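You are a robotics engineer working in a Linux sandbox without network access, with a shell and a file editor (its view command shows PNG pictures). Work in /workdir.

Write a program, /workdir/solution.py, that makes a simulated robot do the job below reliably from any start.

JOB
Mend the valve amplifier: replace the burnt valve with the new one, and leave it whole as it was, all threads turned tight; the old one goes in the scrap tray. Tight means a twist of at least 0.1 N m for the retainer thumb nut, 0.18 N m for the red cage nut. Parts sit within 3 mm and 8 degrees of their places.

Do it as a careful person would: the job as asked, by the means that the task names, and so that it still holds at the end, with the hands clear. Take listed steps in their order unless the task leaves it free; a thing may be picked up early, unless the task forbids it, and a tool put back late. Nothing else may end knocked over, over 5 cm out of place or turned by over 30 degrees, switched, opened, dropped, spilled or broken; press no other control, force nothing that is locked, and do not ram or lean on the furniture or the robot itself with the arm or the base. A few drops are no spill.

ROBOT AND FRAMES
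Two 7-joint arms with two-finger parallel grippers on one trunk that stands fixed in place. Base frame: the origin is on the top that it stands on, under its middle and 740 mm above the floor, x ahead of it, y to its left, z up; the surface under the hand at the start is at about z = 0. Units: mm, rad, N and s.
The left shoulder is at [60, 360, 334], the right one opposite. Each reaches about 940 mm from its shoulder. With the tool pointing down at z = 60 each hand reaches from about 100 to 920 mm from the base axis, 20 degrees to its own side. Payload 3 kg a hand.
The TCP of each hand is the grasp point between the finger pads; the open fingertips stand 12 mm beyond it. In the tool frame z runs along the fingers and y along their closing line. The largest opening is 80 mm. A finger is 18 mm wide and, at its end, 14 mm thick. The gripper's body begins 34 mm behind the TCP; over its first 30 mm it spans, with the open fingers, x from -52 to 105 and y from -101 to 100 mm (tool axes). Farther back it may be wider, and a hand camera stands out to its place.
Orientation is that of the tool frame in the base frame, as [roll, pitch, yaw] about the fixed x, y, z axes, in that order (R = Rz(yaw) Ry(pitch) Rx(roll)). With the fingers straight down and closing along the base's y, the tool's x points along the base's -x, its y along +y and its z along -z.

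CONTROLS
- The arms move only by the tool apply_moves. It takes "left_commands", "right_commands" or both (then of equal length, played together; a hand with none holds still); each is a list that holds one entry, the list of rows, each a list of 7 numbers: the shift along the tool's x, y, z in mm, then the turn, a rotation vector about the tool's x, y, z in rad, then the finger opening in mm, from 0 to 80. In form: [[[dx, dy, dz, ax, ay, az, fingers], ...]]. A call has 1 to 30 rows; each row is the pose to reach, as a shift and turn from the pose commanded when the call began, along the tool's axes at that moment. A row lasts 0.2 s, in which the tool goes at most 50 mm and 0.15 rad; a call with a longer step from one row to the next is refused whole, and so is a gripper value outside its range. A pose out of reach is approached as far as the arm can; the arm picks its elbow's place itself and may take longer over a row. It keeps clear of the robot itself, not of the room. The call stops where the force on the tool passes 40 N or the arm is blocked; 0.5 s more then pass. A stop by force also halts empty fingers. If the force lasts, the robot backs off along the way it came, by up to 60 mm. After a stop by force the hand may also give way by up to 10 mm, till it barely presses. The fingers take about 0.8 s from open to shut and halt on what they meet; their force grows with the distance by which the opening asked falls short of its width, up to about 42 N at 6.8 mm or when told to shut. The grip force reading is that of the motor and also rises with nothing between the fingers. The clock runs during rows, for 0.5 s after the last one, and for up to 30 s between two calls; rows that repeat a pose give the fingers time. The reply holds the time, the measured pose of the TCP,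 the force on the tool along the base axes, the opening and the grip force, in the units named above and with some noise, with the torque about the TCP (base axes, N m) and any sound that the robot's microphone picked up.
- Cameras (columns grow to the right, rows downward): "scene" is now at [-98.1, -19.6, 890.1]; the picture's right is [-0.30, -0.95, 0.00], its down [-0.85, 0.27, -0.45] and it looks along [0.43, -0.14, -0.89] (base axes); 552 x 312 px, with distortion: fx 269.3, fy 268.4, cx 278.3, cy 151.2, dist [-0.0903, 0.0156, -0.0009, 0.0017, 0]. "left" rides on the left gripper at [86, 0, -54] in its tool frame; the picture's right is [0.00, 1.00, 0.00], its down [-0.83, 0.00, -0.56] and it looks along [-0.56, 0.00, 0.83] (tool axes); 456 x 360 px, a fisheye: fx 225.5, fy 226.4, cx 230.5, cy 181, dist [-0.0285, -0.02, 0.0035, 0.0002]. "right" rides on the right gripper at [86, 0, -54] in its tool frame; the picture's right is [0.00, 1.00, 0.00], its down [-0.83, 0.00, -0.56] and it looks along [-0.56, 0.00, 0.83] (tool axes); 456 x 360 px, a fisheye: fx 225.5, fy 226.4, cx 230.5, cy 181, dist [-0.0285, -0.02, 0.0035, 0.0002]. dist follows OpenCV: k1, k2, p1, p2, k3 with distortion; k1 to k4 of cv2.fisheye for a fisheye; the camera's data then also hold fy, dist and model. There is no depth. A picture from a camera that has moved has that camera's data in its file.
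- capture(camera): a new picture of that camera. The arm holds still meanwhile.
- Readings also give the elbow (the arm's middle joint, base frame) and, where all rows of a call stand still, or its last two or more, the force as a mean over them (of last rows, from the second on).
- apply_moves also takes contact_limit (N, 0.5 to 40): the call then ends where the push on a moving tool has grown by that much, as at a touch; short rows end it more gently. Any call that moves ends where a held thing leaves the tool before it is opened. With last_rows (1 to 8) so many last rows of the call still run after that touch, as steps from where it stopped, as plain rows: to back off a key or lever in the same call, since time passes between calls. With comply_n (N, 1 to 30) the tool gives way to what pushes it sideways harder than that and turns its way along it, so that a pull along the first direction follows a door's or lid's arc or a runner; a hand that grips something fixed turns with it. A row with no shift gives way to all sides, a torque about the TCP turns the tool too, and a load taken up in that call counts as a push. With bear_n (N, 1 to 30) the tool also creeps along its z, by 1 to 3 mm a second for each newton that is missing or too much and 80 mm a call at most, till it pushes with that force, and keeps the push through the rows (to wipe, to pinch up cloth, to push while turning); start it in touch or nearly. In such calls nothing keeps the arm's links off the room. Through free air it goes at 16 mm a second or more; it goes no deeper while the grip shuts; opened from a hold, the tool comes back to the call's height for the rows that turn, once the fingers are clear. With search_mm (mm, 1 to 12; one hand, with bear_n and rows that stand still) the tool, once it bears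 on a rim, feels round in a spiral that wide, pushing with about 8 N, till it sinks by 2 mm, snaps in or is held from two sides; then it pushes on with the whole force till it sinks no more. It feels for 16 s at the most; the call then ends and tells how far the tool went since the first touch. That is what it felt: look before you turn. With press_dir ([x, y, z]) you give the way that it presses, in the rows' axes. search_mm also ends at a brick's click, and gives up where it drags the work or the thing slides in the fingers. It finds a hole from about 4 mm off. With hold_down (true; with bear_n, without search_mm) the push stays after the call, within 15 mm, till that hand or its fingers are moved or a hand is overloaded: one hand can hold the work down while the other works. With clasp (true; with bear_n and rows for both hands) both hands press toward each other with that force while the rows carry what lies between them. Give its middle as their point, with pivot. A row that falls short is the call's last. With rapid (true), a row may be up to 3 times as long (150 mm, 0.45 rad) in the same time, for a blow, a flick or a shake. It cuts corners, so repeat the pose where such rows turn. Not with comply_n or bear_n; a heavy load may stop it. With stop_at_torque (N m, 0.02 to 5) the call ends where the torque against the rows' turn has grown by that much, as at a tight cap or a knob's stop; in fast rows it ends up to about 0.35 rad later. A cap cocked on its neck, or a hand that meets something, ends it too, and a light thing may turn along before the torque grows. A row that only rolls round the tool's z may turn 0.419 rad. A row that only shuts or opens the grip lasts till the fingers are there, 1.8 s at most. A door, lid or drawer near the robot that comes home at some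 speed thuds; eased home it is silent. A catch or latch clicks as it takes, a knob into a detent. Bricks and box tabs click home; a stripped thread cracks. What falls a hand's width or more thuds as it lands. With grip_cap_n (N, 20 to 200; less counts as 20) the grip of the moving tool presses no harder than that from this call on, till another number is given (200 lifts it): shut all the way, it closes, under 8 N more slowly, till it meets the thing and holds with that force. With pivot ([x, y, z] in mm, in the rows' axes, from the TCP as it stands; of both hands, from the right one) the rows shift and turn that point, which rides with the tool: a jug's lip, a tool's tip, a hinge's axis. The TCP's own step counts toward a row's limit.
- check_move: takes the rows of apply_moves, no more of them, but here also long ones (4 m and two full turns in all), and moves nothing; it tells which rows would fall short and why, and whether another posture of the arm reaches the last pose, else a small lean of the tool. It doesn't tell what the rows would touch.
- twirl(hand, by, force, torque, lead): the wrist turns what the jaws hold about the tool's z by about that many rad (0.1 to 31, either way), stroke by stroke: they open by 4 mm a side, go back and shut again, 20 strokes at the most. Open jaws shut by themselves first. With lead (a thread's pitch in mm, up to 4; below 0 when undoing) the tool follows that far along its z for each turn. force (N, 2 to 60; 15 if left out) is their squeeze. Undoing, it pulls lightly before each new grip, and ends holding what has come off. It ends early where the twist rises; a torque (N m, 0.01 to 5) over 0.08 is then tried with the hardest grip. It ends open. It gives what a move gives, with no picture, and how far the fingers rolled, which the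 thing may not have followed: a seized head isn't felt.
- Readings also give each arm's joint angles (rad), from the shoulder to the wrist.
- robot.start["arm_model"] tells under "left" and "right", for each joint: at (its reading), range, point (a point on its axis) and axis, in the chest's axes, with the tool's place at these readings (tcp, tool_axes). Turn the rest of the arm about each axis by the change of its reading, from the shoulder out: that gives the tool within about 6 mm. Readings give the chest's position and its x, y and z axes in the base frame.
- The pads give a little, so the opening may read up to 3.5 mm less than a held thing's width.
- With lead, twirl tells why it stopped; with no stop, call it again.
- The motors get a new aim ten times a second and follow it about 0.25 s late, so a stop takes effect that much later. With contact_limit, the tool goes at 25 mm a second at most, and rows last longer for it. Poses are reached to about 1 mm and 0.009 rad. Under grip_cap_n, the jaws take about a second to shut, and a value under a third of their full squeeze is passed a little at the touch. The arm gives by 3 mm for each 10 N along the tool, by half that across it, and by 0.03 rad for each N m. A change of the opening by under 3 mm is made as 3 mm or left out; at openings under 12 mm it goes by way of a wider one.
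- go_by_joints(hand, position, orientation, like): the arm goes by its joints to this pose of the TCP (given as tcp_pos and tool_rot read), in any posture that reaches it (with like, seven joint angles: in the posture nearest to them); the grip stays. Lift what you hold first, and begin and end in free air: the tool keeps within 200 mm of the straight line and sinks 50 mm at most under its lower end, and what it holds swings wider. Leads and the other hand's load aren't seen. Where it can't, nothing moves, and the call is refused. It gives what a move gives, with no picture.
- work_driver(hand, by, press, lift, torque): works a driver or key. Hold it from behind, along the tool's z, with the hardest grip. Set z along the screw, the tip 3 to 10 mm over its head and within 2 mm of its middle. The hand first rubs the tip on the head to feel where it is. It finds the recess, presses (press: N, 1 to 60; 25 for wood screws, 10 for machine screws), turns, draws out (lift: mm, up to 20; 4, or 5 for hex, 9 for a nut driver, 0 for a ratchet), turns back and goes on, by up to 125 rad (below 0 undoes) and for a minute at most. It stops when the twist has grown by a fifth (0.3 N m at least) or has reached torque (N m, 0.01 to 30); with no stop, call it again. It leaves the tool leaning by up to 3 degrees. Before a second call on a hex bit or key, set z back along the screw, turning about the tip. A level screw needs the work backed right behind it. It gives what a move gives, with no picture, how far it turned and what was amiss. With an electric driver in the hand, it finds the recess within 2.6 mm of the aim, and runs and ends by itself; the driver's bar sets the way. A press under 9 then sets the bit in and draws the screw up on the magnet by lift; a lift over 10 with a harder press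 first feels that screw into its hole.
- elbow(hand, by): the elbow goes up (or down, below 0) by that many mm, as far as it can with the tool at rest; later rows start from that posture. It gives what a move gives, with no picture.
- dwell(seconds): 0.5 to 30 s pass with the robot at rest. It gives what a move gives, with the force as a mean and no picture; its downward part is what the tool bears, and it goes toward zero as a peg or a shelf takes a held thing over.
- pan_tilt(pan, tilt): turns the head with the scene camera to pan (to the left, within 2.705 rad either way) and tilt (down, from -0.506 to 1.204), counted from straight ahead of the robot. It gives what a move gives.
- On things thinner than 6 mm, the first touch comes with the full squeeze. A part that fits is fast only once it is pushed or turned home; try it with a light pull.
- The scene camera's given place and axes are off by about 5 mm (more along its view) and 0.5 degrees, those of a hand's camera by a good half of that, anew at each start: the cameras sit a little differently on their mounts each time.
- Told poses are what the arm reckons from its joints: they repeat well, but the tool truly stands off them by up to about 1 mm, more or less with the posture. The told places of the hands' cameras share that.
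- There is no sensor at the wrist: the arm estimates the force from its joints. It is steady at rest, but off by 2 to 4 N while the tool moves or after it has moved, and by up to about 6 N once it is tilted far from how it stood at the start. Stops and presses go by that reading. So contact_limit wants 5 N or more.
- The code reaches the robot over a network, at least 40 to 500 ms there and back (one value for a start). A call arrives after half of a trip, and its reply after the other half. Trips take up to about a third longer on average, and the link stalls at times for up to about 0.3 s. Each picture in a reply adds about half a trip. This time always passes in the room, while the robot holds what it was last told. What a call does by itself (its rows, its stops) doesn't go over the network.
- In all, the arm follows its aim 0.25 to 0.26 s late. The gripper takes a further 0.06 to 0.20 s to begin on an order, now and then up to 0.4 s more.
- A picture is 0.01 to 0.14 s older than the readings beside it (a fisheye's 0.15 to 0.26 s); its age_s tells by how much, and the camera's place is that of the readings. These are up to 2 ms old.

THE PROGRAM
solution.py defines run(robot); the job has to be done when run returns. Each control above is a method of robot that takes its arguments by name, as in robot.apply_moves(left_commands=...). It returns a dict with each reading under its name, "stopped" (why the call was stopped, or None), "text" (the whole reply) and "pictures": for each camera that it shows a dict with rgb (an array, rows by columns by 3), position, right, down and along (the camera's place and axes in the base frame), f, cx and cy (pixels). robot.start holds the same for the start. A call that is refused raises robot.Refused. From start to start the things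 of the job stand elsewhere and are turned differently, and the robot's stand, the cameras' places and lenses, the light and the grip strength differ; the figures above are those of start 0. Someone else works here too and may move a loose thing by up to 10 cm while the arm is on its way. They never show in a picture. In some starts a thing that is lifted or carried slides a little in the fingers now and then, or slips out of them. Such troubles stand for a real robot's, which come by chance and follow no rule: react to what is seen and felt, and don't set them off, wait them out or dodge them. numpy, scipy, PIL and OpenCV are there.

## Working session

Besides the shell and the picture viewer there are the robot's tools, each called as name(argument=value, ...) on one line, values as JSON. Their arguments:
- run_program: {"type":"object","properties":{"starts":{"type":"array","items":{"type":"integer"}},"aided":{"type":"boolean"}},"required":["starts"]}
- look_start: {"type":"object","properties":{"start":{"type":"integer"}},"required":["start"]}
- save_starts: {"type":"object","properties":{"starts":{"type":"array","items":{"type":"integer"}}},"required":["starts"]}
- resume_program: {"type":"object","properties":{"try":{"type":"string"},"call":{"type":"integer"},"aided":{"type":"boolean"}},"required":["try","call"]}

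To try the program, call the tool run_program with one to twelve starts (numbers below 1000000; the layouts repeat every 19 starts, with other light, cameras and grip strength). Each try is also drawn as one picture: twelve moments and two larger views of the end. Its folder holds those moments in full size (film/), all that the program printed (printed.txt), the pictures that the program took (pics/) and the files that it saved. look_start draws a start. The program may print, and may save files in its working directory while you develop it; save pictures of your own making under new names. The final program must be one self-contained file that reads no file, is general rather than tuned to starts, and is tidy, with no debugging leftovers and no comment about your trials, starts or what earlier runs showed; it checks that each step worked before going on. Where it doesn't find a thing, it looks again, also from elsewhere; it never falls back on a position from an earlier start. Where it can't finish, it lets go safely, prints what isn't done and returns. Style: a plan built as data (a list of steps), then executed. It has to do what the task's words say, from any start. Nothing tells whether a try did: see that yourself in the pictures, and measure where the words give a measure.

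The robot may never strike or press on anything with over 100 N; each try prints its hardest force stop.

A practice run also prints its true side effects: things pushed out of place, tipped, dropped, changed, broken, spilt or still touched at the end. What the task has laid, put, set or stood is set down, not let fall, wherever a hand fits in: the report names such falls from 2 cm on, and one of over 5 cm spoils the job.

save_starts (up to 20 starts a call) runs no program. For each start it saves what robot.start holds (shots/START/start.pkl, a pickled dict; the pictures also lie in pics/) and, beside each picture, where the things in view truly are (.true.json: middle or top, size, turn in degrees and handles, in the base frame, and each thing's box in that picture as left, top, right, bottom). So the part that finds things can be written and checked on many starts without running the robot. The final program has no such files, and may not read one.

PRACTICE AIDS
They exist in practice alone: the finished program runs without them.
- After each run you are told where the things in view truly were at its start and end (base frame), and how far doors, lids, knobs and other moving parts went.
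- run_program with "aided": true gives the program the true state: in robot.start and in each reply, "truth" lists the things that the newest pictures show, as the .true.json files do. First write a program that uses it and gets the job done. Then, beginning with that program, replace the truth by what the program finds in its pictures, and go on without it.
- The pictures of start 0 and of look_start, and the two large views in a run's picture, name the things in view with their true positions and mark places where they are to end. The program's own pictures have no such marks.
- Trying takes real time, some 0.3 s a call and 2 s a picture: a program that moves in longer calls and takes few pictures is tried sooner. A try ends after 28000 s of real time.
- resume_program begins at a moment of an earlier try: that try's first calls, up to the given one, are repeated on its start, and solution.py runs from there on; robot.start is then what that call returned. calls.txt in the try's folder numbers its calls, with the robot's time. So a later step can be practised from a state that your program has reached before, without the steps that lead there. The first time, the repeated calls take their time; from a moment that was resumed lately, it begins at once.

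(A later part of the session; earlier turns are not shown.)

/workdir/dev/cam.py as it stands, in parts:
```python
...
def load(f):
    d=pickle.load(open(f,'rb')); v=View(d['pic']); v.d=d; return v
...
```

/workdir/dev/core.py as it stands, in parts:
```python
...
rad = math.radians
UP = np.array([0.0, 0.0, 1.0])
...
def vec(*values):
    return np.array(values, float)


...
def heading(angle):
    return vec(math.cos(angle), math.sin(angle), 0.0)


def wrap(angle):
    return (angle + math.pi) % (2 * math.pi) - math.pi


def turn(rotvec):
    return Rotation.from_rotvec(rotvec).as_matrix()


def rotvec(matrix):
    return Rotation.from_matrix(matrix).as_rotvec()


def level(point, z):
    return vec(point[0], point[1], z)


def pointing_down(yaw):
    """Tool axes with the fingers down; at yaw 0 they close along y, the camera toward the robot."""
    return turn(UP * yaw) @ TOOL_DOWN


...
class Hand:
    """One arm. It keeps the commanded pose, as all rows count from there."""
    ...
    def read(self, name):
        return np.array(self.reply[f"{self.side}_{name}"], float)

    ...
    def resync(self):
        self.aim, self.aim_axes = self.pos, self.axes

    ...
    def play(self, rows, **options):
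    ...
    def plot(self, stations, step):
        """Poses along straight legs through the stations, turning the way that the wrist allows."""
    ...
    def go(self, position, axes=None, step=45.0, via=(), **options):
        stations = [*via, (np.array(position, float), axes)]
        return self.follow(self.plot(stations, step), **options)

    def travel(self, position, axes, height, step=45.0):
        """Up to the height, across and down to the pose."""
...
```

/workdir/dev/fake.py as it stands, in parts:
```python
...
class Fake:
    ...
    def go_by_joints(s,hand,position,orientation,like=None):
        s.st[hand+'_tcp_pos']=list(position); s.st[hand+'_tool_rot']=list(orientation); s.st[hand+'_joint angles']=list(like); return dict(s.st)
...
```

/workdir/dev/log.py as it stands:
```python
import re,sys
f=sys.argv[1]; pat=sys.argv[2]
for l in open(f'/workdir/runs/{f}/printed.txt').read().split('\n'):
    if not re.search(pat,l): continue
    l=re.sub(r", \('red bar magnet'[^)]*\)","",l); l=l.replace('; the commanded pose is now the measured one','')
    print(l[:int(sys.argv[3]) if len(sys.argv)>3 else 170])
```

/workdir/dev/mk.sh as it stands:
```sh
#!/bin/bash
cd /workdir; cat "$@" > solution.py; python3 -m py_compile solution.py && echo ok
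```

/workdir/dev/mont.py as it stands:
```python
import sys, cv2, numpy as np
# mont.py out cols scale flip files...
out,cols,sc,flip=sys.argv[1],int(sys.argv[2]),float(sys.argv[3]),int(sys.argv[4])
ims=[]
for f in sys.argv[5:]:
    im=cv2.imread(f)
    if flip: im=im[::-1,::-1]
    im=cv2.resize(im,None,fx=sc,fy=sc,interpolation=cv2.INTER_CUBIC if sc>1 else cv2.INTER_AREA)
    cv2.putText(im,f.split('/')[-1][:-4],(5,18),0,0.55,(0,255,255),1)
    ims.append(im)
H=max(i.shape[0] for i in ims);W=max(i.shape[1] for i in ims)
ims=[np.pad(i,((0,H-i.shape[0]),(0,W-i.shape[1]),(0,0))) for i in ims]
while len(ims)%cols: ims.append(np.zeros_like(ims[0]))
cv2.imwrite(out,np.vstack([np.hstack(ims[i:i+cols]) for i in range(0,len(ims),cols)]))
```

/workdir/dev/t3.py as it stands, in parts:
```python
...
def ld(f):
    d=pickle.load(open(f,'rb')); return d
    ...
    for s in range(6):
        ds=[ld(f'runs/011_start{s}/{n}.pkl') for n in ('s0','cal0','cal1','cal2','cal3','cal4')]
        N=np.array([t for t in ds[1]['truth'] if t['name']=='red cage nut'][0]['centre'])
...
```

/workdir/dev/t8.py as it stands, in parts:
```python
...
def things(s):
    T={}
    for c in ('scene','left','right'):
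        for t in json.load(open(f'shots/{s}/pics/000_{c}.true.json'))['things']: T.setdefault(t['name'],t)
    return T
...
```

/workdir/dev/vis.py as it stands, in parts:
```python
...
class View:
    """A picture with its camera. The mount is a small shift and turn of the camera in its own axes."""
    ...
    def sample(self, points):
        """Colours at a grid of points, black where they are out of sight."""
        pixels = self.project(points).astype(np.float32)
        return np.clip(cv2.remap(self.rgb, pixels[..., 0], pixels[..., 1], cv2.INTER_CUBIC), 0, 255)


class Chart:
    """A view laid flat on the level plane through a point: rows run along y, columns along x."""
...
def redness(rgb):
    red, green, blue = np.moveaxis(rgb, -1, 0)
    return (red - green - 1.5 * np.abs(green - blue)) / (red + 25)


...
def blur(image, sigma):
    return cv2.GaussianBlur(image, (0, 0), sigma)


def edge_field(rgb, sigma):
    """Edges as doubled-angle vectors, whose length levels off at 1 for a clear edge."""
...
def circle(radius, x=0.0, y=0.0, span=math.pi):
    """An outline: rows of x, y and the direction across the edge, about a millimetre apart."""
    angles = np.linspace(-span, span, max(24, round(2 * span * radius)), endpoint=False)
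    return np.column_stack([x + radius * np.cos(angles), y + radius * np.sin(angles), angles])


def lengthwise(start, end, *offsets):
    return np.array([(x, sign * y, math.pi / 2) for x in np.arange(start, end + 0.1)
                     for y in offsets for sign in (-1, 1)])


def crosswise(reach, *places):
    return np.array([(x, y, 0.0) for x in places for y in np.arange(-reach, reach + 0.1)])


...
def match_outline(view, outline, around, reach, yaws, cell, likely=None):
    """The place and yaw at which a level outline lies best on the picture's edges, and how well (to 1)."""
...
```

View /workdir/dev/m1.png

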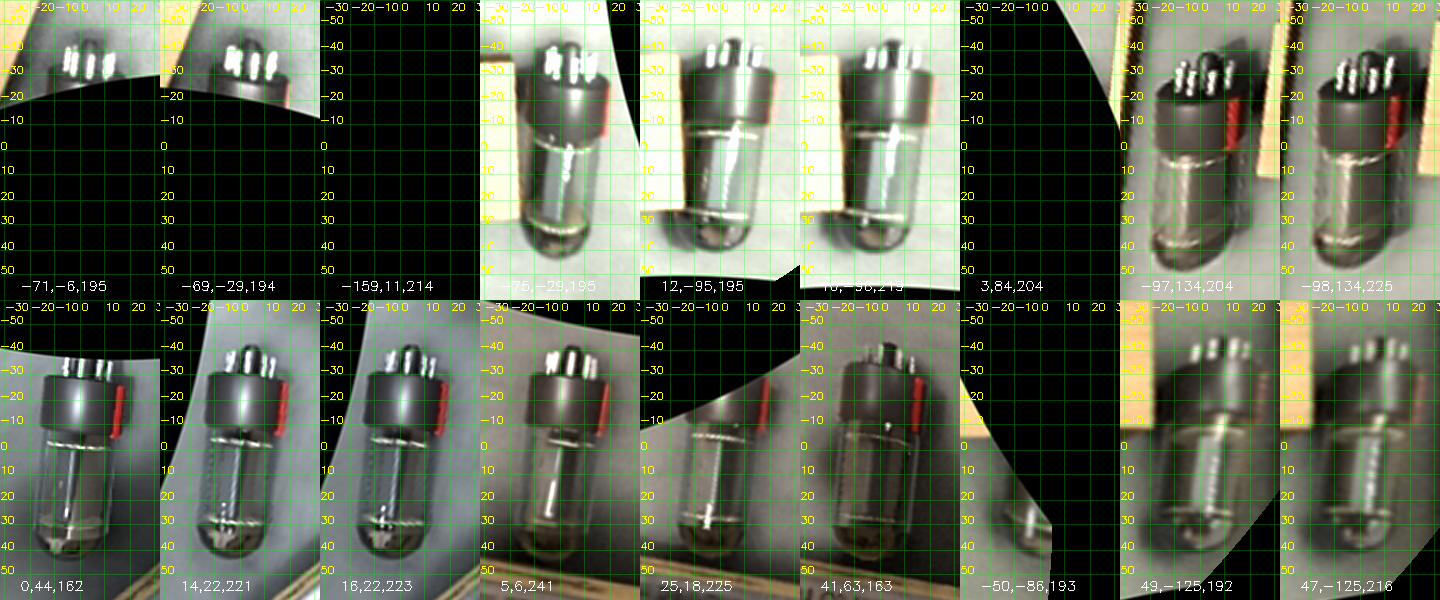

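```bash
cd /workdir; python3 - <<'E'
exec(open('dev/t8.py').read().split("if __name__")[0])
for s in range(19):
    T=things(s); N=level(T['red cage nut']['centre'],0); t=T.get('scrap'); l=T.get('leaflet')
    o='%d N %s'%(s,N[:2])
    if t: p=np.array(t['top']); o+=' tray %s yaw %d r %d bear %d'%((p-N)[:2],t['yaw'],np.hypot(p[0]-60,p[1]-360),math.degrees(math.atan2(p[1]-360,p[0]-60)))
    if l:
        c=np.array(l['centre'])-N; u=heading(rad(l['yaw'])); w=np.cross(UP,u); 
        if w[0]<0: w=-w
        o+=' leaf left-front %s right-front %s'%(np.round((c-210*u-96*w)[:2]),np.round((c+210*u-96*w)[:2]))
    print(o)
E
python3 dev/log.py 011_start1 'nutA (run|tight)|^first|^more|^open|^grip|red (run|tight)|^pulltest' 150 | cut -c1-150 | sed -e 's/ d \[[^]]*\]//' | head -40
```

```text
0 N [304. -88.] tray [-21. 249.] yaw -114 r 298 bear -41 leaf left-front [188. 139.] right-front [ 210. -281.]
1 N [254. 112.] tray [ 11. 277.] yaw -87 r 207 bear 8 leaf left-front [182. 217.] right-front [ 153. -202.]
2 N [304.  12.] tray [ 13. 236.] yaw -89 r 280 bear -23 leaf left-front [222. 319.] right-front [ 214. -101.]
3 N [304. -88.] tray [ 50. 266.] yaw -90 r 345 bear -31 leaf left-front [220. 213.] right-front [ 154. -201.]
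4 N [304. -38.] tray [ 55. 244.] yaw -100 r 336 bear -27 leaf left-front [179. 246.] right-front [ 201. -174.]
5 N [254.  12.] tray [ 55. 255.] yaw -55 r 265 bear -20 leaf left-front [165. 185.] right-front [ 165. -235.]
6 N [304. -38.] tray [ 57. 258.] yaw -112 r 331 bear -24 leaf left-front [166. 133.] right-front [ 195. -286.]
7 N [254. -38.] tray [-22. 268.] yaw -91 r 215 bear -37 leaf left-front [222. 255.] right-front [ 200. -165.]
8 N [304.  62.] tray [ 24. 220.] yaw -76 r 279 bear -16 leaf left-front [209. 164.] right-front [ 217. -256.]
9 N [304.  12.] tray [ 30. 212.] yaw -89 r 305 bear -26 leaf left-front [205. 167.] right-front [ 154. -250.]
10 N [304.  12.] tray [ 18. 267.] yaw -70 r 274 bear -17 leaf left-front [200. 175.] right-front [ 163. -244.]
11 N [254. -38.] tray [ 52. 269.] yaw -82 r 277 bear -27 leaf left-front [185. 268.] right-front [ 214. -151.]
12 N [304.  12.] tray [ 14. 267.] yaw -102 r 270 bear -17 leaf left-front [169. 141.] right-front [ 212. -277.]
13 N [254. 112.] tray [ 69. 262.] yaw -128 r 263 bear 3 leaf left-front [206. 323.] right-front [198. -97.]
14 N [254. -38.] tray [-27. 237.] yaw -90 r 231 bear -43 leaf left-front [188. 119.] right-front [ 180. -301.]
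15 N [304.  12.] tray [ 31. 274.] yaw -69 r 284 bear -15 leaf left-front [187. 152.] right-front [ 173. -268.]
16 N [254.  62.] tray [152. 251.] yaw -94 r 349 bear -7 leaf left-front [184. 124.] right-front [ 162. -296.]
17 N [304. -88.] tray [ -8. 243.] yaw -75 r 312 bear -40 leaf left-front [161. 260.] right-front [ 190. -159.]
18 N [254. -38.] tray [ 37. 276.] yaw -118 r 261 bear -27 leaf left-front [155. 260.] right-front [ 155. -160.]
first t 508.4 l [254.1, 15.7, 156.7] yaw -246.6 F [-2.2, 1.1, 2.1] Tz 0.2 w 16.0 43.7  
pulltest t 509.3 l [253.9, 15.8, 156.7] yaw -246.6 F [0.9, -3.8, -12.5] Tz 0.08 w 16.0 43.9  
nutA run 4.67 t 545.2 l [253.1, 16.5, 157.3] yaw -246.6 F [-6.2, 3.9, 3.4] Tz 0.13 w 15.6 44.2  
grip t 560.7 l [253.6, 16.4, 157.6] yaw 33.4 F [-2.7, -1.5, 0.9] Tz 0.1 w 16.3 25.9  
nutA tight 5.44 t 567.2 l [252.9, 16.9, 157.2] yaw -246.6 F [-5.9, 1.1, 3.5] Tz 0.02 w 16.0 23.1  
grip t 582.1 l [253.7, 16.6, 157.7] yaw 33.4 F [-1.4, 2.0, 1.6] Tz 0.15 w 16.3 25.0  
nutA tight 6.22 t 587.8 l [253.1, 16.2, 157.5] yaw -246.6 F [-3.9, -1.0, -0.1] Tz 0.14 w 16.0 23.6  
grip t 596.1 l [253.8, 16.7, 157.8] yaw 33.4 F [-2.0, 4.5, 2.1] Tz 0.03 w 16.3 25.9  
nutA tight 6.30 t 597.6 l [253.5, 16.3, 157.8] yaw 7.1 F [-2.6, 0.6, 1.4] Tz 0.11 w 16.0 23.9 stopped in row 4 (left hand): the torq
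more t 599.0 l [253.3, 16.3, 157.8] yaw 1.4 F [-1.0, -1.6, 1.4] Tz 0.17 w 16.0 24.6  
more t 600.0 l [253.6, 16.3, 157.8] yaw -4.4 F [-0.5, -0.6, -0.3] Tz 0.21 w 16.3 25.1  
more t 601.1 l [253.4, 16.3, 157.8] yaw -10.1 F [-0.4, 0.7, 0.2] Tz 0.2 w 16.7 26.8  
open t 602.6 l [253.4, 16.3, 157.8] yaw -10.1 F [-0.3, 0.4, 0.0] Tz 0.08 w 26.6 0.0  
first t 640.1 l [252.8, 77.6, 156.7] yaw -146.0 F [-4.6, -0.6, 3.5] Tz 0.23 w 16.0 43.7  
pulltest t 641.0 l [252.8, 77.7, 156.7] yaw -146.0 F [-1.7, -4.7, -8.1] Tz 0.25 w 16.0 44.2  
grip t 712.8 l [253.8, 78.0, 157.6] yaw -34.0 F [0.5, -0.7, 1.4] Tz 0.02 w 16.0 25.0  
more t 715.9 l [253.6, 77.8, 157.4] yaw -76.4 F [-0.5, 0.2, 2.2] Tz 0.05 w 16.0 25.8  
more t 717.0 l [253.6, 77.8, 157.4] yaw -82.1 F [-0.5, -1.1, 0.5] Tz 0.01 w 16.0 25.3  
more t 718.1 l [253.5, 77.8, 157.4] yaw -87.8 F [-0.3, -2.5, -0.7] Tz -0.05 w 16.0 25.2  
open t 719.5 l [253.5, 77.8, 157.3] yaw -87.8 F [0.1, -2.3, -0.8] Tz -0.05 w 25.8 0.0  
first t 795.0 l [253.5, 112.0, 181.4] yaw -238.0 F [-6.1, 0.3, 10.6] Tz 0.22 w 25.5 27.9  
pulltest t 795.9 l [253.5, 112.0, 181.4] yaw -238.0 F [-4.4, -4.2, -2.4] Tz 0.2 w 25.5 28.3  
red run 4.67 t 834.8 l [252.7, 113.4, 176.0] yaw -238.0 F [-7.8, 5.9, 0.3] Tz 0.07 w 25.5 24.4  
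grip t 845.7 l [253.3, 112.7, 175.2] yaw 42.0 F [-6.9, 2.8, 3.0] Tz 0.21 w 27.0 21.3  
red tight 5.44 t 851.4 l [252.4, 113.5, 174.8] yaw -238.0 F [-6.8, 5.2, 1.7] Tz 0.15 w 25.5 25.7  
grip t 866.7 l [253.6, 113.0, 174.9] yaw 42.0 F [-6.1, 2.4, 1.4] Tz 0.07 w 27.0 26.3  
red tight 6.22 t 874.8 l [252.5, 113.7, 174.7] yaw -238.0 F [-7.8, 6.5, 1.1] Tz 0.14 w 25.5 25.5  
grip t 889.7 l [253.3, 112.6, 175.3] yaw 42.0 F [-1.6, 2.3, 0.1] Tz 0.22 w 27.0 21.5  
red tight 6.29 t 891.1 l [253.1, 112.5, 175.2] yaw 16.5 F [-1.7, -0.5, 0.7] Tz 0.23 w 25.8 21.5 stopped in row 4 (left hand): the to
more t 892.8 l [253.1, 112.5, 175.2] yaw 10.8 F [-0.4, -1.8, 2.4] Tz 0.32 w 25.5 26.4  
more t 893.9 l [253.1, 112.5, 175.2] yaw 5.1 F [-2.2, -0.8, 0.8] Tz 0.45 w 25.5 25.9  
more t 895.0 l [253.1, 112.5, 175.2] yaw -0.7 F [-0.5, -2.0, 0.7] Tz 0.24 w 25.5 26.1  
open t 896.4 l [253.1, 112.5, 175.1] yaw -0.7 F [-0.5, -0.3, 1.1] Tz 0.08 w 37.6 0.0  
```

```bash
cd /workdir/runs; python3 ../dev/mont.py ../dev/m1.png 3 1.0 0 011_start1/{nutA_at,old1,cage_look,cage_parked,cage_above,socket}.png
```

```text
(no output)
```

View /workdir/dev/m1.png

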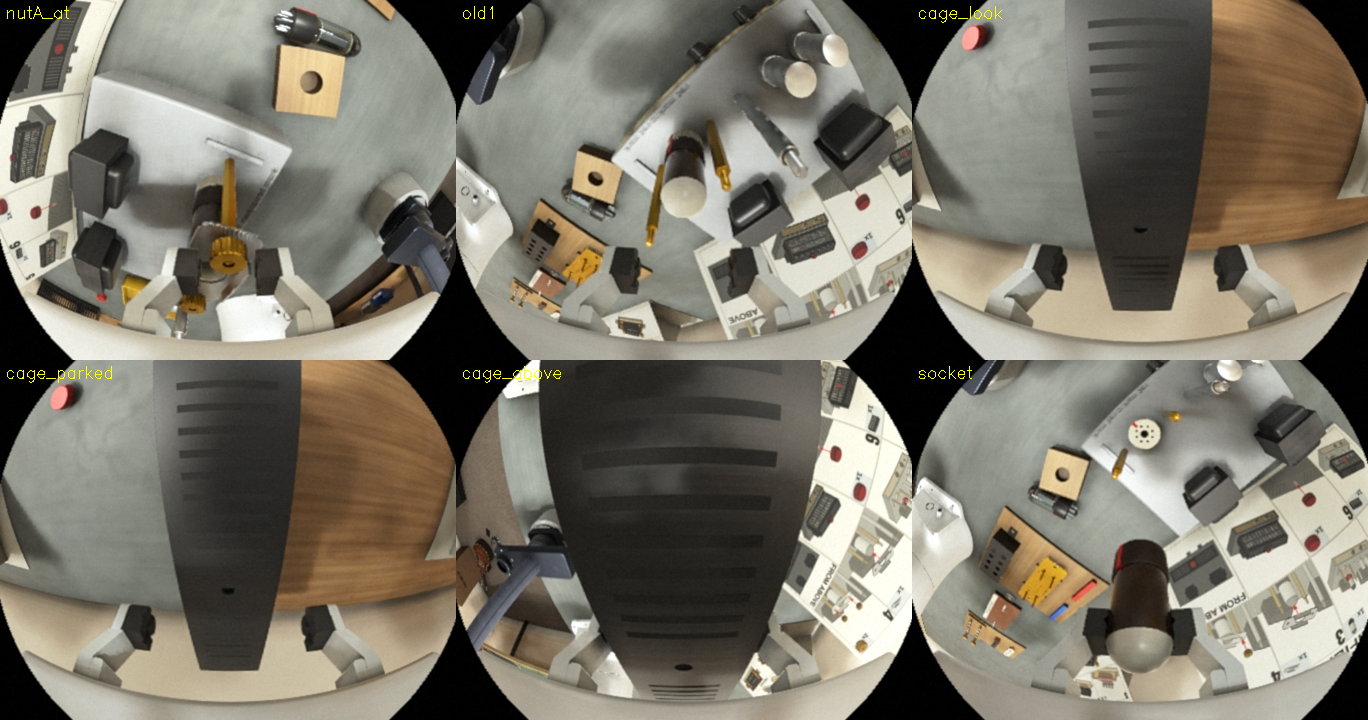

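```bash
cd /workdir; cat dev/kin.py; cat dev/e6.py | cut -c1-260; python3 dev/t8.py; grep -rh -i -m2 "check_move\|fall short\|would" runs/00*/printed.txt | head -5 | cut -c1-400
```

```text
import pickle, numpy as np, math
from scipy.spatial.transform import Rotation as Rot
from scipy.optimize import least_squares
AM=pickle.load(open('/workdir/shots/0/start.pkl','rb'))['arm_model']
def fk(h,q):
    m=AM[h]; R=np.eye(3); t=np.zeros(3); pts=[]
    for i in range(7):
        a=np.array(m['axis'][i]); a=a/np.linalg.norm(a); p=np.array(m['point'][i])
        pts.append(R@p+t+[0,0,333.9])
        Ri=Rot.from_rotvec(a*(q[i]-m['at'][i])).as_matrix()
        t=t+R@(p-Ri@p); R=R@Ri
    return R@np.array(m['tcp'])+t+[0,0,333.9], R@np.array(m['tool_axes']).T, pts
def ik(h,p,R,q0,w=0.002):
    rg=np.array(AM[h]['range']); q0=np.clip(q0,rg[:,0]+.01,rg[:,1]-.01)
    def f(q):
        a,b,_=fk(h,q); return np.r_[(a-p)/300,Rot.from_matrix(R.T@b).as_rotvec(),w*(q-q0)]
    r=least_squares(f,q0,bounds=(rg[:,0],rg[:,1])); return r.x, np.linalg.norm(r.fun[:6])
def rz(a): return Rot.from_rotvec([0,0,a]).as_matrix()
def ry(a): return Rot.from_rotvec([0,a,0]).as_matrix()
def rx(a): return Rot.from_rotvec([a,0,0]).as_matrix()
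DOWN = np.diag([-1.0, 1.0, -1.0]); D=math.radians
def down(yaw=0.0,pitch=0.0): return rz(yaw)@ry(pitch)@DOWN
def guess(h,p,yaw):
    s=1 if h=='left' else -1
    az=math.atan2(p[1]-360*s,p[0]-60)
    return np.array([-s*az,0,0,2.3,0,0.8,s*(yaw-az)])
def run(robot):
    b=Bot(robot); h='left'
    N=np.array([304,-88,0.])
    P=N+[0,-96,157.6]
    b.move(h,P+[0,0,12],down(yaw_of(b,h)))
    roll_to(b,h,-3.4); b.show(h)
    settle(b,h,P+[0,0,3]); settle(b,h,P); b.show(h)
    for k in range(7):
        b.fingers(h,0,grip_cap_n=40); b.show(h,'shut')
        roll_to(b,h,1.85); b.show(h,'turned')
        if k>=2:
            p,R=b.pose(h)
            b.rows(h,[[0,0,-1.5,0,0,0,0],[0,0,-3,0,0,0,0],[0,0,-3,0,0,0,0]]); b.show(h,'pull')
            if b.last[h+'_force'][2]>-3.5: 
                print('free'); break
            b.rows(h,[[0,0,3,0,0,0,0]]); 
        b.fingers(h,26); 
        roll_to(b,h,-3.4); b.show(h,'back')
        P[2]+=0.55
        print(settle(b,h,P,tol=0.6),'rt',rt())
        b.snap(h,f'o{k}'); b.tell('nut0','nut1')
    b.snap(h,'oe'); b.tell('nut0','nut1')
0 block [  12. -207.] [[13.4, 57.0, 1.0, 0.0, 0.0, 0.0], [10.2, 57.0, -1.0, 0.0, 0.0, 0.0]] 0.1s
1 block [ -40. -182.] [[0.0, 57.0, 1.0, 0.0, 0.0, 0.0], [0.0, 57.0, -1.0, 0.0, 0.0, 0.0]] 0.1s
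2 block [  12. -207.] [[5.6, 64.0, 1.0, 0.0, 0.0, 0.0], [5.6, 64.0, -1.0, 0.0, 0.0, 0.0]] 0.1s
3 block [  12. -207.] [[7.9, 50.0, 1.0, 0.0, 8.0, 3.0], [11.3, 57.0, 1.0, 15.0, 8.0, 5.3]] 0.1s
4 block [  12. -207.] [[11.3, 57.0, -1.0, -15.0, 0.0, 0.8], [13.1, 50.0, -1.0, -15.0, 0.0, 0.8]] 0.1s
5 block [  12. -207.] [[7.3, 57.0, 1.0, 0.0, 0.0, 0.0], [7.3, 57.0, -1.0, 0.0, 0.0, 0.0]] 0.1s
6 block None [[8.7, 57.0, 1.0, 0.0, 0.0, 0.0], [15.4, 64.0, 1.0, 0.0, 0.0, 0.0]] 0.1s
7 block [  99. -207.] [[0.0, 57.0, 1.0, 0.0, 0.0, 0.0], [0.0, 57.0, -1.0, 0.0, 0.0, 0.0]] 0.1s
8 block [-107. -132.] [[0.0, 57.0, 1.0, 0.0, 0.0, 0.0], [0.0, 57.0, -1.0, 0.0, 0.0, 0.0]] 0.1s
9 block [  12. -207.] [[0.0, 57.0, 1.0, 0.0, 0.0, 0.0], [0.0, 57.0, -1.0, 0.0, 0.0, 0.0]] 0.1s
10 block [  81. -233.] [[0.0, 57.0, 1.0, 0.0, 0.0, 0.0], [0.0, 57.0, -1.0, 0.0, 0.0, 0.0]] 0.1s
11 block None [[41.4, 57.0, -1.0, 0.0, 0.0, 0.0], [44.0, 50.0, -1.0, 0.0, 0.0, 0.0]] 0.1s
12 block None [[0.0, 57.0, 1.0, 0.0, 0.0, 0.0], [0.0, 57.0, -1.0, 0.0, 0.0, 0.0]] 0.1s
13 block None [[17.9, 57.0, -1.0, -15.0, 0.0, 0.8], [22.8, 50.0, -1.0, -15.0, 0.0, 0.8]] 0.1s
14 block None [[5.7, 57.0, 1.0, 0.0, 15.0, 6.9], [5.7, 57.0, -1.0, 0.0, 15.0, 6.9]] 0.1s
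15 block [  12. -207.] [[2.5, 64.0, 1.0, 0.0, 0.0, 0.0], [2.5, 64.0, -1.0, 0.0, 0.0, 0.0]] 0.1s
16 block None [[8.3, 57.0, 1.0, 0.0, 0.0, 0.0], [8.3, 57.0, -1.0, 0.0, 0.0, 0.0]] 0.0s
17 block [  12. -207.] [[28.0, 57.0, 1.0, 0.0, 0.0, 0.0], [11.0, 57.0, -1.0, 0.0, 0.0, 0.0]] 0.0s
18 block None [[19.6, 57.0, -1.0, 0.0, 0.0, 0.0], [8.0, 57.0, 1.0, 0.0, 0.0, 0.0]] 0.0s
```

```bash
cd /workdir; cat > dev/t13.py <<'E'
exec(open('dev/t3.py').read().split("if __name__")[0])
import glob,time
M=pickle.load(open('dev/mounts011.pkl','rb'))
VALVE=np.vstack([lengthwise(-29,-8,16),lengthwise(-29,-8,16),lengthwise(-4,28,14.5),lengthwise(-41,-33,2,5,8),crosswise(14,-30,-4,28),circle(14.5,28,span=1.5)])
def dark(chart):
    g=np.log(chart.rgb.mean(-1)+20); seen=(chart.rgb.sum(-1)>0).astype(np.float32)
    wide=blur(g*seen,45/chart.cell)/np.maximum(blur(seen,45/chart.cell),1e-3)
    return 0.3*np.clip(wide-blur(g,12/chart.cell),-0.3,0.3)-(blur(seen,15/chart.cell)<0.9)
for s in range(6):
    n=0
    for f in sorted(glob.glob(f'runs/011_start{s}/*.pkl')):
        d=ld(f); t=[t for t in d['truth'] if t['name']=='new valve']
        if not t or 'cage' in f: continue
        v=View(d['pic'],M[s]); C=np.array(t[0]['centre']); e=v.eye-C; az=rad(t[0]['yaw']+87)
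        if np.linalg.norm(e[:2])>0.65*e[2]: continue
        if (v.sample(np.array([[C+heading(az)*k for k in (-50,50)]])).sum(-1)==0).any(): continue
        n+=1
        if n>5: break
        t0=time.time()
        p,y,sc=match_outline(v,VALVE,C+[30,20,0],150,np.arange(0,360,7.5)*math.pi/180,1.0,dark)
        p2,y2,sc2=match_outline(v,VALVE,p,8,y+math.pi+np.radians([-5,0,5]),1.0)
        u=heading(az); w=np.cross(UP,u)
        print(s,f.split('/')[-1][:-4],np.round(e).tolist(),'err along %.1f across %.1f yaw %.1f score %.2f flipped %.2f'%((p-C)@u,(p-C)@w,math.degrees(wrap(y-az)),sc,sc2),'%.1fs'%(time.time()-t0))
E
python3 dev/t13.py
```

```text
1 cal3 [114.0, 146.0, 299.0] err along 2.9 across 2.5 yaw -0.2 score 0.50 flipped 0.32 0.5s
1 in0 [-57.0, 164.0, 268.0] err along 0.6 across 4.4 yaw -2.1 score 0.42 flipped 0.28 0.5s
1 nutA_above [-44.0, 86.0, 210.0] err along -1.4 across 1.5 yaw -1.3 score 0.44 flipped 0.31 0.5s
1 nutA_at [62.0, 54.0, 196.0] err along 2.0 across -1.1 yaw 4.2 score 0.46 flipped 0.27 0.5s
1 nutA_free [-43.0, 86.0, 199.0] err along -3.2 across 1.9 yaw -1.9 score 0.39 flipped 0.32 0.5s
3 cal0 [27.0, 8.0, 254.0] err along 1.5 across 0.5 yaw -2.2 score 0.55 flipped 0.34 0.4s
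3 cal1 [40.0, 149.0, 299.0] err along 81.2 across 157.9 yaw 42.0 score 0.36 flipped 0.29 0.4s
3 cal3 [170.0, -41.0, 299.0] err along 101.4 across 41.8 yaw -39.3 score 0.31 flipped 0.18 0.4s
3 cal4 [131.0, -25.0, 239.0] err along 55.8 across 90.0 yaw -45.9 score 0.23 flipped 0.20 0.4s
3 end [14.0, 59.0, 299.0] err along 3.1 across -0.1 yaw -1.7 score 0.50 flipped 0.29 0.4s
4 cal1 [30.0, 170.0, 301.0] err along 94.9 across 66.9 yaw 83.0 score 0.38 flipped 0.33 0.5s
4 cal3 [172.0, -18.0, 301.0] err along 94.5 across -13.7 yaw -99.2 score 0.30 flipped 0.26 0.5s
4 cal4 [131.0, -3.0, 242.0] err along 188.9 across 31.1 yaw 80.7 score 0.29 flipped 0.21 0.5s
4 end [5.0, 85.0, 302.0] err along 109.3 across 14.6 yaw 83.8 score 0.30 flipped 0.25 0.5s
4 in0 [6.0, 9.0, 271.0] err along 121.3 across -12.9 yaw -97.0 score 0.35 flipped 0.27 0.5s
5 nutA_above [-46.0, 123.0, 207.0] err along -5.3 across -5.3 yaw -5.1 score 0.37 flipped 0.30 0.4s
5 nutA_up [-48.0, 125.0, 217.0] err along -4.7 across -5.3 yaw -4.8 score 0.37 flipped 0.32 0.4s
```

```bash
cd /workdir/runs; python3 ../dev/mont.py ../dev/m1.png 3 1.0 0 011_start4/{in0,end,cal0}.png 011_start3/{cal1,in0}.png 011_start5/nutA_above.png
```

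```text
(no output)
```

View /workdir/dev/m1.png

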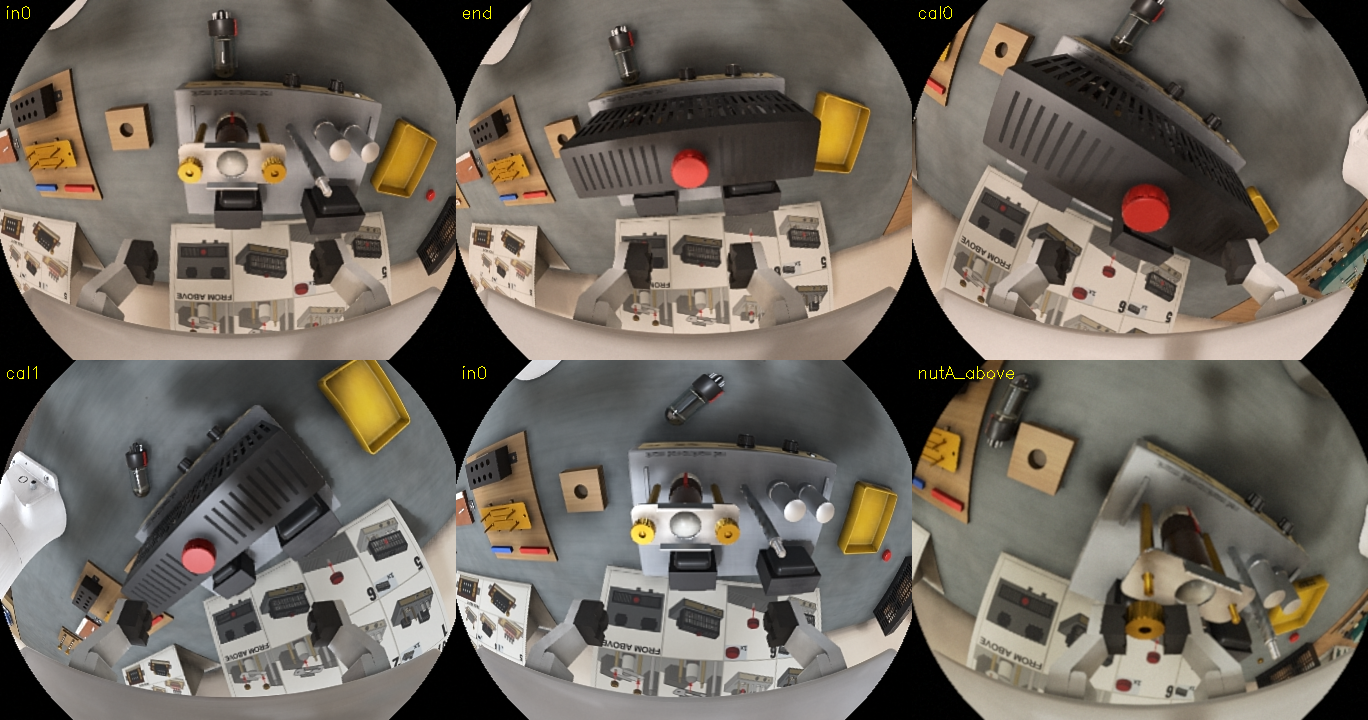

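```bash
cd /workdir; cat > dev/e9.py <<'E'
def brief(r): return {k:v for k,v in r.items() if not k.startswith(('left_','right_','chest','head','truth','pictures','arm_'))}
def chk(h,robot,position,axes):
    poses=h.plot([(level(h.aim,max(h.aim[2],position[2])),None),(level(position,max(h.aim[2],position[2])),axes),(position,axes)],45)
    poses=poses[::-3][::-1]
    rows=[[*(h.aim_axes.T@(p-h.aim)),*rotvec(h.aim_axes.T@a),80] for p,a in poses]
    r=robot.check_move(**{h.side+'_commands':[[[float(v) for v in row] for row in rows]]})
    return r
def run(robot):
    f=open('log.txt','w')
    L=Hand(robot,'left'); R=Hand(robot,'right')
    R.travel(vec(300,-600,400),pointing_down(0),400); print(R.pos,R.read('joint angles'),file=f)
    L.go(vec(400,250,380),pointing_down(0))
    print(brief(chk(L,robot,vec(450,100,100),pointing_down(0))),file=f)
    print(brief(chk(L,robot,vec(450,-500,15),pointing_down(0))),file=f)
    print(brief(chk(L,robot,vec(230,350,15),pointing_down(0))),file=f)
    for T in (vec(265,389,50),vec(232,230,50),vec(283,161,50),vec(227,199,50),vec(406,313,50)):
        for az in (15,30,45,60,75,90):
            ax=pointing_down(rad(az))@turn(vec(0,rad(55),0))
            r=chk(L,robot,T+25*heading(rad(az)),ax); print(T,az,r['text'][:330].replace('\n',' '),file=f)
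    for x in (-1,1):
        for pitch in (0,30,-30):
            ax=np.array([(0,0,x),(-x,0,0),(0,-1,0)],float).T@turn(vec(0,rad(pitch),0))
            L.go(vec(410,150,420),pointing_down(rad(-90)))
            like=[0.44,-0.3,0.04,2.6,1.91,1.23,-2.35 if x<0 else 0.79]
            try:
                t0=L.reply['t']
                L.reply=robot.go_by_joints(hand='left',position=[410,100,413],orientation=Rotation.from_matrix(ax).as_euler('xyz').tolist(),like=like); L.resync()
                print(x,pitch,L.reply['t']-t0,L.pos,L.read('joint angles'),L.reply['stopped'],file=f)
                L.play([[*(L.aim_axes.T@vec(0,-k*25,0)),0,0,0,80] for k in (1,2,3,4)]); print('  in',L.pos,L.read('joint angles'),L.reply['stopped'],file=f)
                L.play([[*(L.aim_axes.T@vec(0,k*25,0)),0,0,0,80] for k in (1,2,3,4)])
                L.reply=robot.go_by_joints(hand='left',position=[410,150,480],orientation=Rotation.from_matrix(pointing_down(rad(-180))).as_euler('xyz').tolist(),like=[0.54,-0.3,0,2.2,0,1.2,-2.6]); L.resync()
                print('  up',L.reply['t']-t0,L.pos,L.read('joint angles'),L.reply['stopped'],math.degrees(L.yaw),file=f)
            except robot.Refused as e: print('refused',x,pitch,e,file=f)
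    L.go(vec(410,150,450),pointing_down(0)); L.go(vec(500,-400,450)); print('far',L.pos,L.aim,L.reply['stopped'],L.reply['text'][-300:],file=f)
    L.go(L.aim+[0,100,0]); print('back',L.pos,L.aim,L.reply['stopped'],file=f)
    f.close()
E
dev/mk.sh dev/core.py dev/e9.py
```

```text
ok
```

run_program(starts=[0], aided=true)

```text
start 0: the program ran to its end; ended at 88 s after 63 calls; force stops 0; side effects: none; picture: runs/012_start0/film.png
truly, at the start (base frame, mm): valve cage middle [304.0, -88.0, 107.0], turned -90.0 degrees; new valve middle [383.0, -320.0, 15.0], turned -158.0 degrees; red cage nut middle [304.0, -88.0, 170.0], turned -90.0 degrees; burnt valve middle [304.0, -153.0, 96.0], turned -90.0 degrees; scrap top [283.0, 161.0, 4.0], turned -114.0 degrees; leaflet middle [599.0, -154.0, 133.0], turned -87.0 degrees; valve amplifier middle [349.0, -90.0, 87.0], turned -90.0 degrees; red bar magnet middle [421.0, -433.0, 13.0], turned -90.0 degrees; valve holding block middle [316.0, -295.0, 11.0], turned -90.0 degrees; brass base plate middle [348.0, -485.0, 31.0], turned -90.0 degrees
truly, at the end (base frame, mm): valve cage middle [304.0, -88.0, 107.0], turned -90.0 degrees; new valve middle [383.0, -320.0, 15.0], turned -158.0 degrees; red cage nut middle [304.0, -88.0, 170.0], turned -90.0 degrees; burnt valve middle [304.0, -153.0, 96.0], turned -90.0 degrees; scrap top [283.0, 161.0, 4.0], turned -114.0 degrees; leaflet middle [599.0, -154.0, 133.0], turned -87.0 degrees; pickup cover middle [248.0, -485.0, 25.0], turned -90.0 degrees; brass base plate middle [348.0, -485.0, 31.0], turned -90.0 degrees; blue bar magnet middle [421.0, -537.0, 13.0], turned -90.0 degrees; cover board middle [331.0, -485.0, 8.0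], turned -90.0 degrees; valve amplifier middle [349.0, -90.0, 87.0], turned -90.0 degrees; red bar magnet middle [421.0, -433.0, 13.0], turned -90.0 degrees
truly, parts that move: valve amplifier volume knob turns from 0 (shut) to 300 (open) degrees: 0 at the start, 0 to 0 on the way, 0 at the end; valve amplifier tone knob turns from 0 (shut) to 300 (open) degrees: 0 at the start, 0 to 0 on the way, 0 at the end
<frozen runpy>:88: UserWarning: Gimbal lock detected. Setting third angle to zero since it is not possible to uniquely determine all angles.
```

```bash
cd /workdir; sed -e 's/\[ *\([0-9]*\)\. *\([0-9]*\)\. *50\.\]/\1,\2/' runs/012_start0/log.txt | cut -c1-330 | awk 'NR<=4 {print; next} NR<=34 {print substr($0,1,150); next} {print}'; sed -n 3,4p runs/012_start0/log.txt | cut -c330-900
```

```text
[ 299.3 -599.8  400. ] [-0.225 -0.787 -0.44   2.527 -0.312  1.361 -0.482]
{'stopped': None, 'text': 'every row is in reach', 'every row is in reach': ''}
{'stopped': None, 'text': 'left hand would fall short: row 6, 7, 8, 9, 10 (row 6: the arm is stretched; short by 112.0 mm and 0.0 rad; no clear posture reaches the last pose from here)', 'left hand would fall short': 'row 6, 7, 8, 9, 10 (row 6: the arm is stretched; short by 112.0 mm and 0.0 rad; no clear posture reaches the las
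{'stopped': None, 'text': "left hand would fall short: row 4, 5, 6 (row 4: the arm would meet the robot's body; short by 58.0 mm and 0.0 rad; no clear posture reaches the last pose from here; it does with the tool turned by [0.0, 0.524, 0.0] rad about the base axes)", 'left hand would fall short': "row 4, 5, 6 (row 4: the arm wo
265,389 15 every row is in reach
265,389 30 every row is in reach
265,389 45 every row is in reach
265,389 60 every row is in reach
265,389 75 every row is in reach
265,389 90 every row is in reach
232,230 15 every row is in reach
232,230 30 every row is in reach
232,230 45 every row is in reach
232,230 60 every row is in reach
232,230 75 left hand would fall short: row 7, 8, 9 (row 7: the arm would meet the robot's body; short by 13.0 mm and 0.0 rad; no clear posture reaches
232,230 90 left hand would fall short: row 8, 9, 10 (row 8: the arm would meet the robot's body; short by 80.0 mm and 0.0 rad; no clear posture reache
283,161 15 every row is in reach
283,161 30 every row is in reach
283,161 45 every row is in reach
283,161 60 every row is in reach
283,161 75 every row is in reach
283,161 90 left hand would fall short: row 8, 9, 10 (row 8: the arm would meet the robot's body; short by 34.0 mm and 0.0 rad; another posture of the 
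227,199 15 every row is in reach
227,199 30 every row is in reach
227,199 45 every row is in reach
227,199 60 every row is in reach
227,199 75 left hand would fall short: row 7, 8, 9 (row 7: the arm would meet the robot's body; short by 35.0 mm and 0.0 rad; another posture of the a
227,199 90 left hand would fall short: row 7, 8, 9, 10 (row 7: the arm would meet the robot's body; short by 5.0 mm and 0.052 rad; no clear posture re
406,313 15 every row is in reach
406,313 30 every row is in reach
406,313 45 every row is in reach
406,313 60 every row is in reach
406,313 75 every row is in reach
406,313 90 every row is in reach
-1 0 3.3999999999999986 [409.9 100.3 412.5] [ 0.312 -0.436 -0.117  2.707  1.669  1.382 -2.283] None
  in [ 4.096e+02 -2.000e-01  4.126e+02] [ 0.436 -0.319  0.049  2.595  1.908  1.22  -2.328] None
  up 10.0 [410.4 149.9 480.5] [ 5.450e-01 -4.750e-01 -5.000e-03  2.169e+00 -2.000e-03  1.445e+00
 -2.597e+00] None -179.88549969335247
-1 30 2.6999999999999957 [410.4  99.9 413. ] [-0.138 -0.6    0.387  2.595  1.353  1.286 -1.93 ] None
  in [410.   -0.  413.9] [-0.054 -0.487  0.574  2.482  1.485  1.072 -1.859] None
  up 8.799999999999997 [410.  149.8 480.5] [ 0.546 -0.473 -0.003  2.168 -0.003  1.45  -2.597] None -180.00009125237858
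refused -1 -30 it found no way there; nothing moved
1 0 3.700000000000003 [410.  100.2 413.4] [ 0.237 -0.436 -0.047  2.707  1.682  1.408  0.859] None
  in [ 4.099e+02 -1.000e-01  4.131e+02] [ 0.363 -0.323  0.117  2.597  1.916  1.239  0.813] None
  up 12.700000000000003 [410.  150.3 480.2] [ 0.559 -0.473 -0.016  2.168 -0.005  1.45  -2.592] None -179.71357945063224
refused 1 30 it found no way there; nothing moved
1 -30 4.299999999999997 [410.   99.9 412.7] [-0.063 -0.585  0.328  2.599  1.332  1.248  1.218] None
  in [ 4.103e+02 -1.000e-01  4.135e+02] [ 0.019 -0.464  0.515  2.482  1.468  1.037  1.283] None
  up 13.700000000000003 [410.3 150.  480.3] [ 0.559 -0.473 -0.014  2.168 -0.005  1.449 -2.595] None -179.9999087476214
far [ 473.8 -242.3  449.1] [ 500. -400.  450.] None angles: [-0.227, -0.787, -0.438, 2.527, -0.314, 1.36, -0.482]
right_elbow: [-115.0, -356.2, 609.9]
left joints allow a turn about the tool's z of: [4.712, -1.047]
chest position: [0.1, -0.0, 333.9]
chest axes: [[1.0, -0.0001, 0.0], [0.0001, 1.0, 0.0], [0.0, 0.0, 1.0]]
head pan, tilt: [-0.305, 1.098]
back [ 473.4 -142.7  449.3] [ 500. -300.  450.] None
st pose from here)'}
ould meet the robot's body; short by 58.0 mm and 0.0 rad; no clear posture reaches the last pose from here; it does with the tool turned by [0.0, 0.524, 0.0] rad about the base axes)"}
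```

```bash
cd /workdir; cat > dev/t13.py <<'E'
exec(open('dev/t3.py').read().split("if __name__")[0])
import glob,time
M=pickle.load(open('dev/mounts011.pkl','rb'))
VALVE=np.vstack([lengthwise(-29,-8,16),lengthwise(-29,-8,16),lengthwise(-4,28,14.5),lengthwise(-41,-33,2,5,8),crosswise(14,-30,-4,28),circle(14.5,28,span=1.5)])
ims=[]
for s,n in ((4,'in0'),(4,'end'),(4,'cal1'),(3,'in0'),(3,'cal1'),(1,'in0'),(1,'cal3'),(5,'nutA_above')):
    d=ld(f'runs/011_start{s}/{n}.pkl'); t=[t for t in d['truth'] if t['name']=='new valve']
    v=View(d['pic'],M[s]); C=np.array(t[0]['centre']); az=rad(t[0]['yaw']+87)
    p,y,sc=match_outline(v,VALVE,C,8,az+np.radians([-5,0,5]),1.0)
    p2,y2,sc2=match_outline(v,VALVE,C,8,az+np.radians([-5,0,5]),0.6)
    print(s,n,np.round(p-C,1),round(math.degrees(y-az),1),round(sc,2),np.round(p2-C,1),round(sc2,2))
    ch=Chart(v,C,80,1.0); F=edge_field(ch.rgb,1.5); mag=np.linalg.norm(F,axis=-1)
    ims.append(np.vstack([ch.rgb[...,::-1]*1.3,np.dstack([mag*255]*3),np.dstack([np.clip(redness(ch.rgb),0,1)*500]*3)]))
cv2.imwrite('dev/m1.png',np.clip(np.hstack(ims),0,255).astype(np.uint8))
E
python3 dev/t13.py
```

```text
4 in0 [0.8 0.3 0. ] -3.7 0.4 [1.3 0.2 0. ] 0.37
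4 end [1.3 0.6 0. ] -5.9 0.34 [1.3 0.2 0. ] 0.41
4 cal1 [ 1.5 -1.1  0. ] -1.0 0.34 [1.1 0.5 0. ] 0.35
3 in0 [ 1.2 -1.4  0. ] -3.0 0.5 [ 1.6 -1.9  0. ] 0.51
3 cal1 [ 2.9 -4.3  0. ] -7.0 0.39 [ 2.2 -3.5  0. ] 0.36
1 in0 [ 0.9 -3.5  0. ] 0.7 0.39 [ 0.6 -3.2  0. ] 0.41
1 cal3 [-2.1 -3.1  0. ] -0.3 0.5 [-2.3 -3.2  0. ] 0.45
5 nutA_above [5.6 5.  0. ] -5.1 0.37 [4.7 5.5 0. ] 0.33
```

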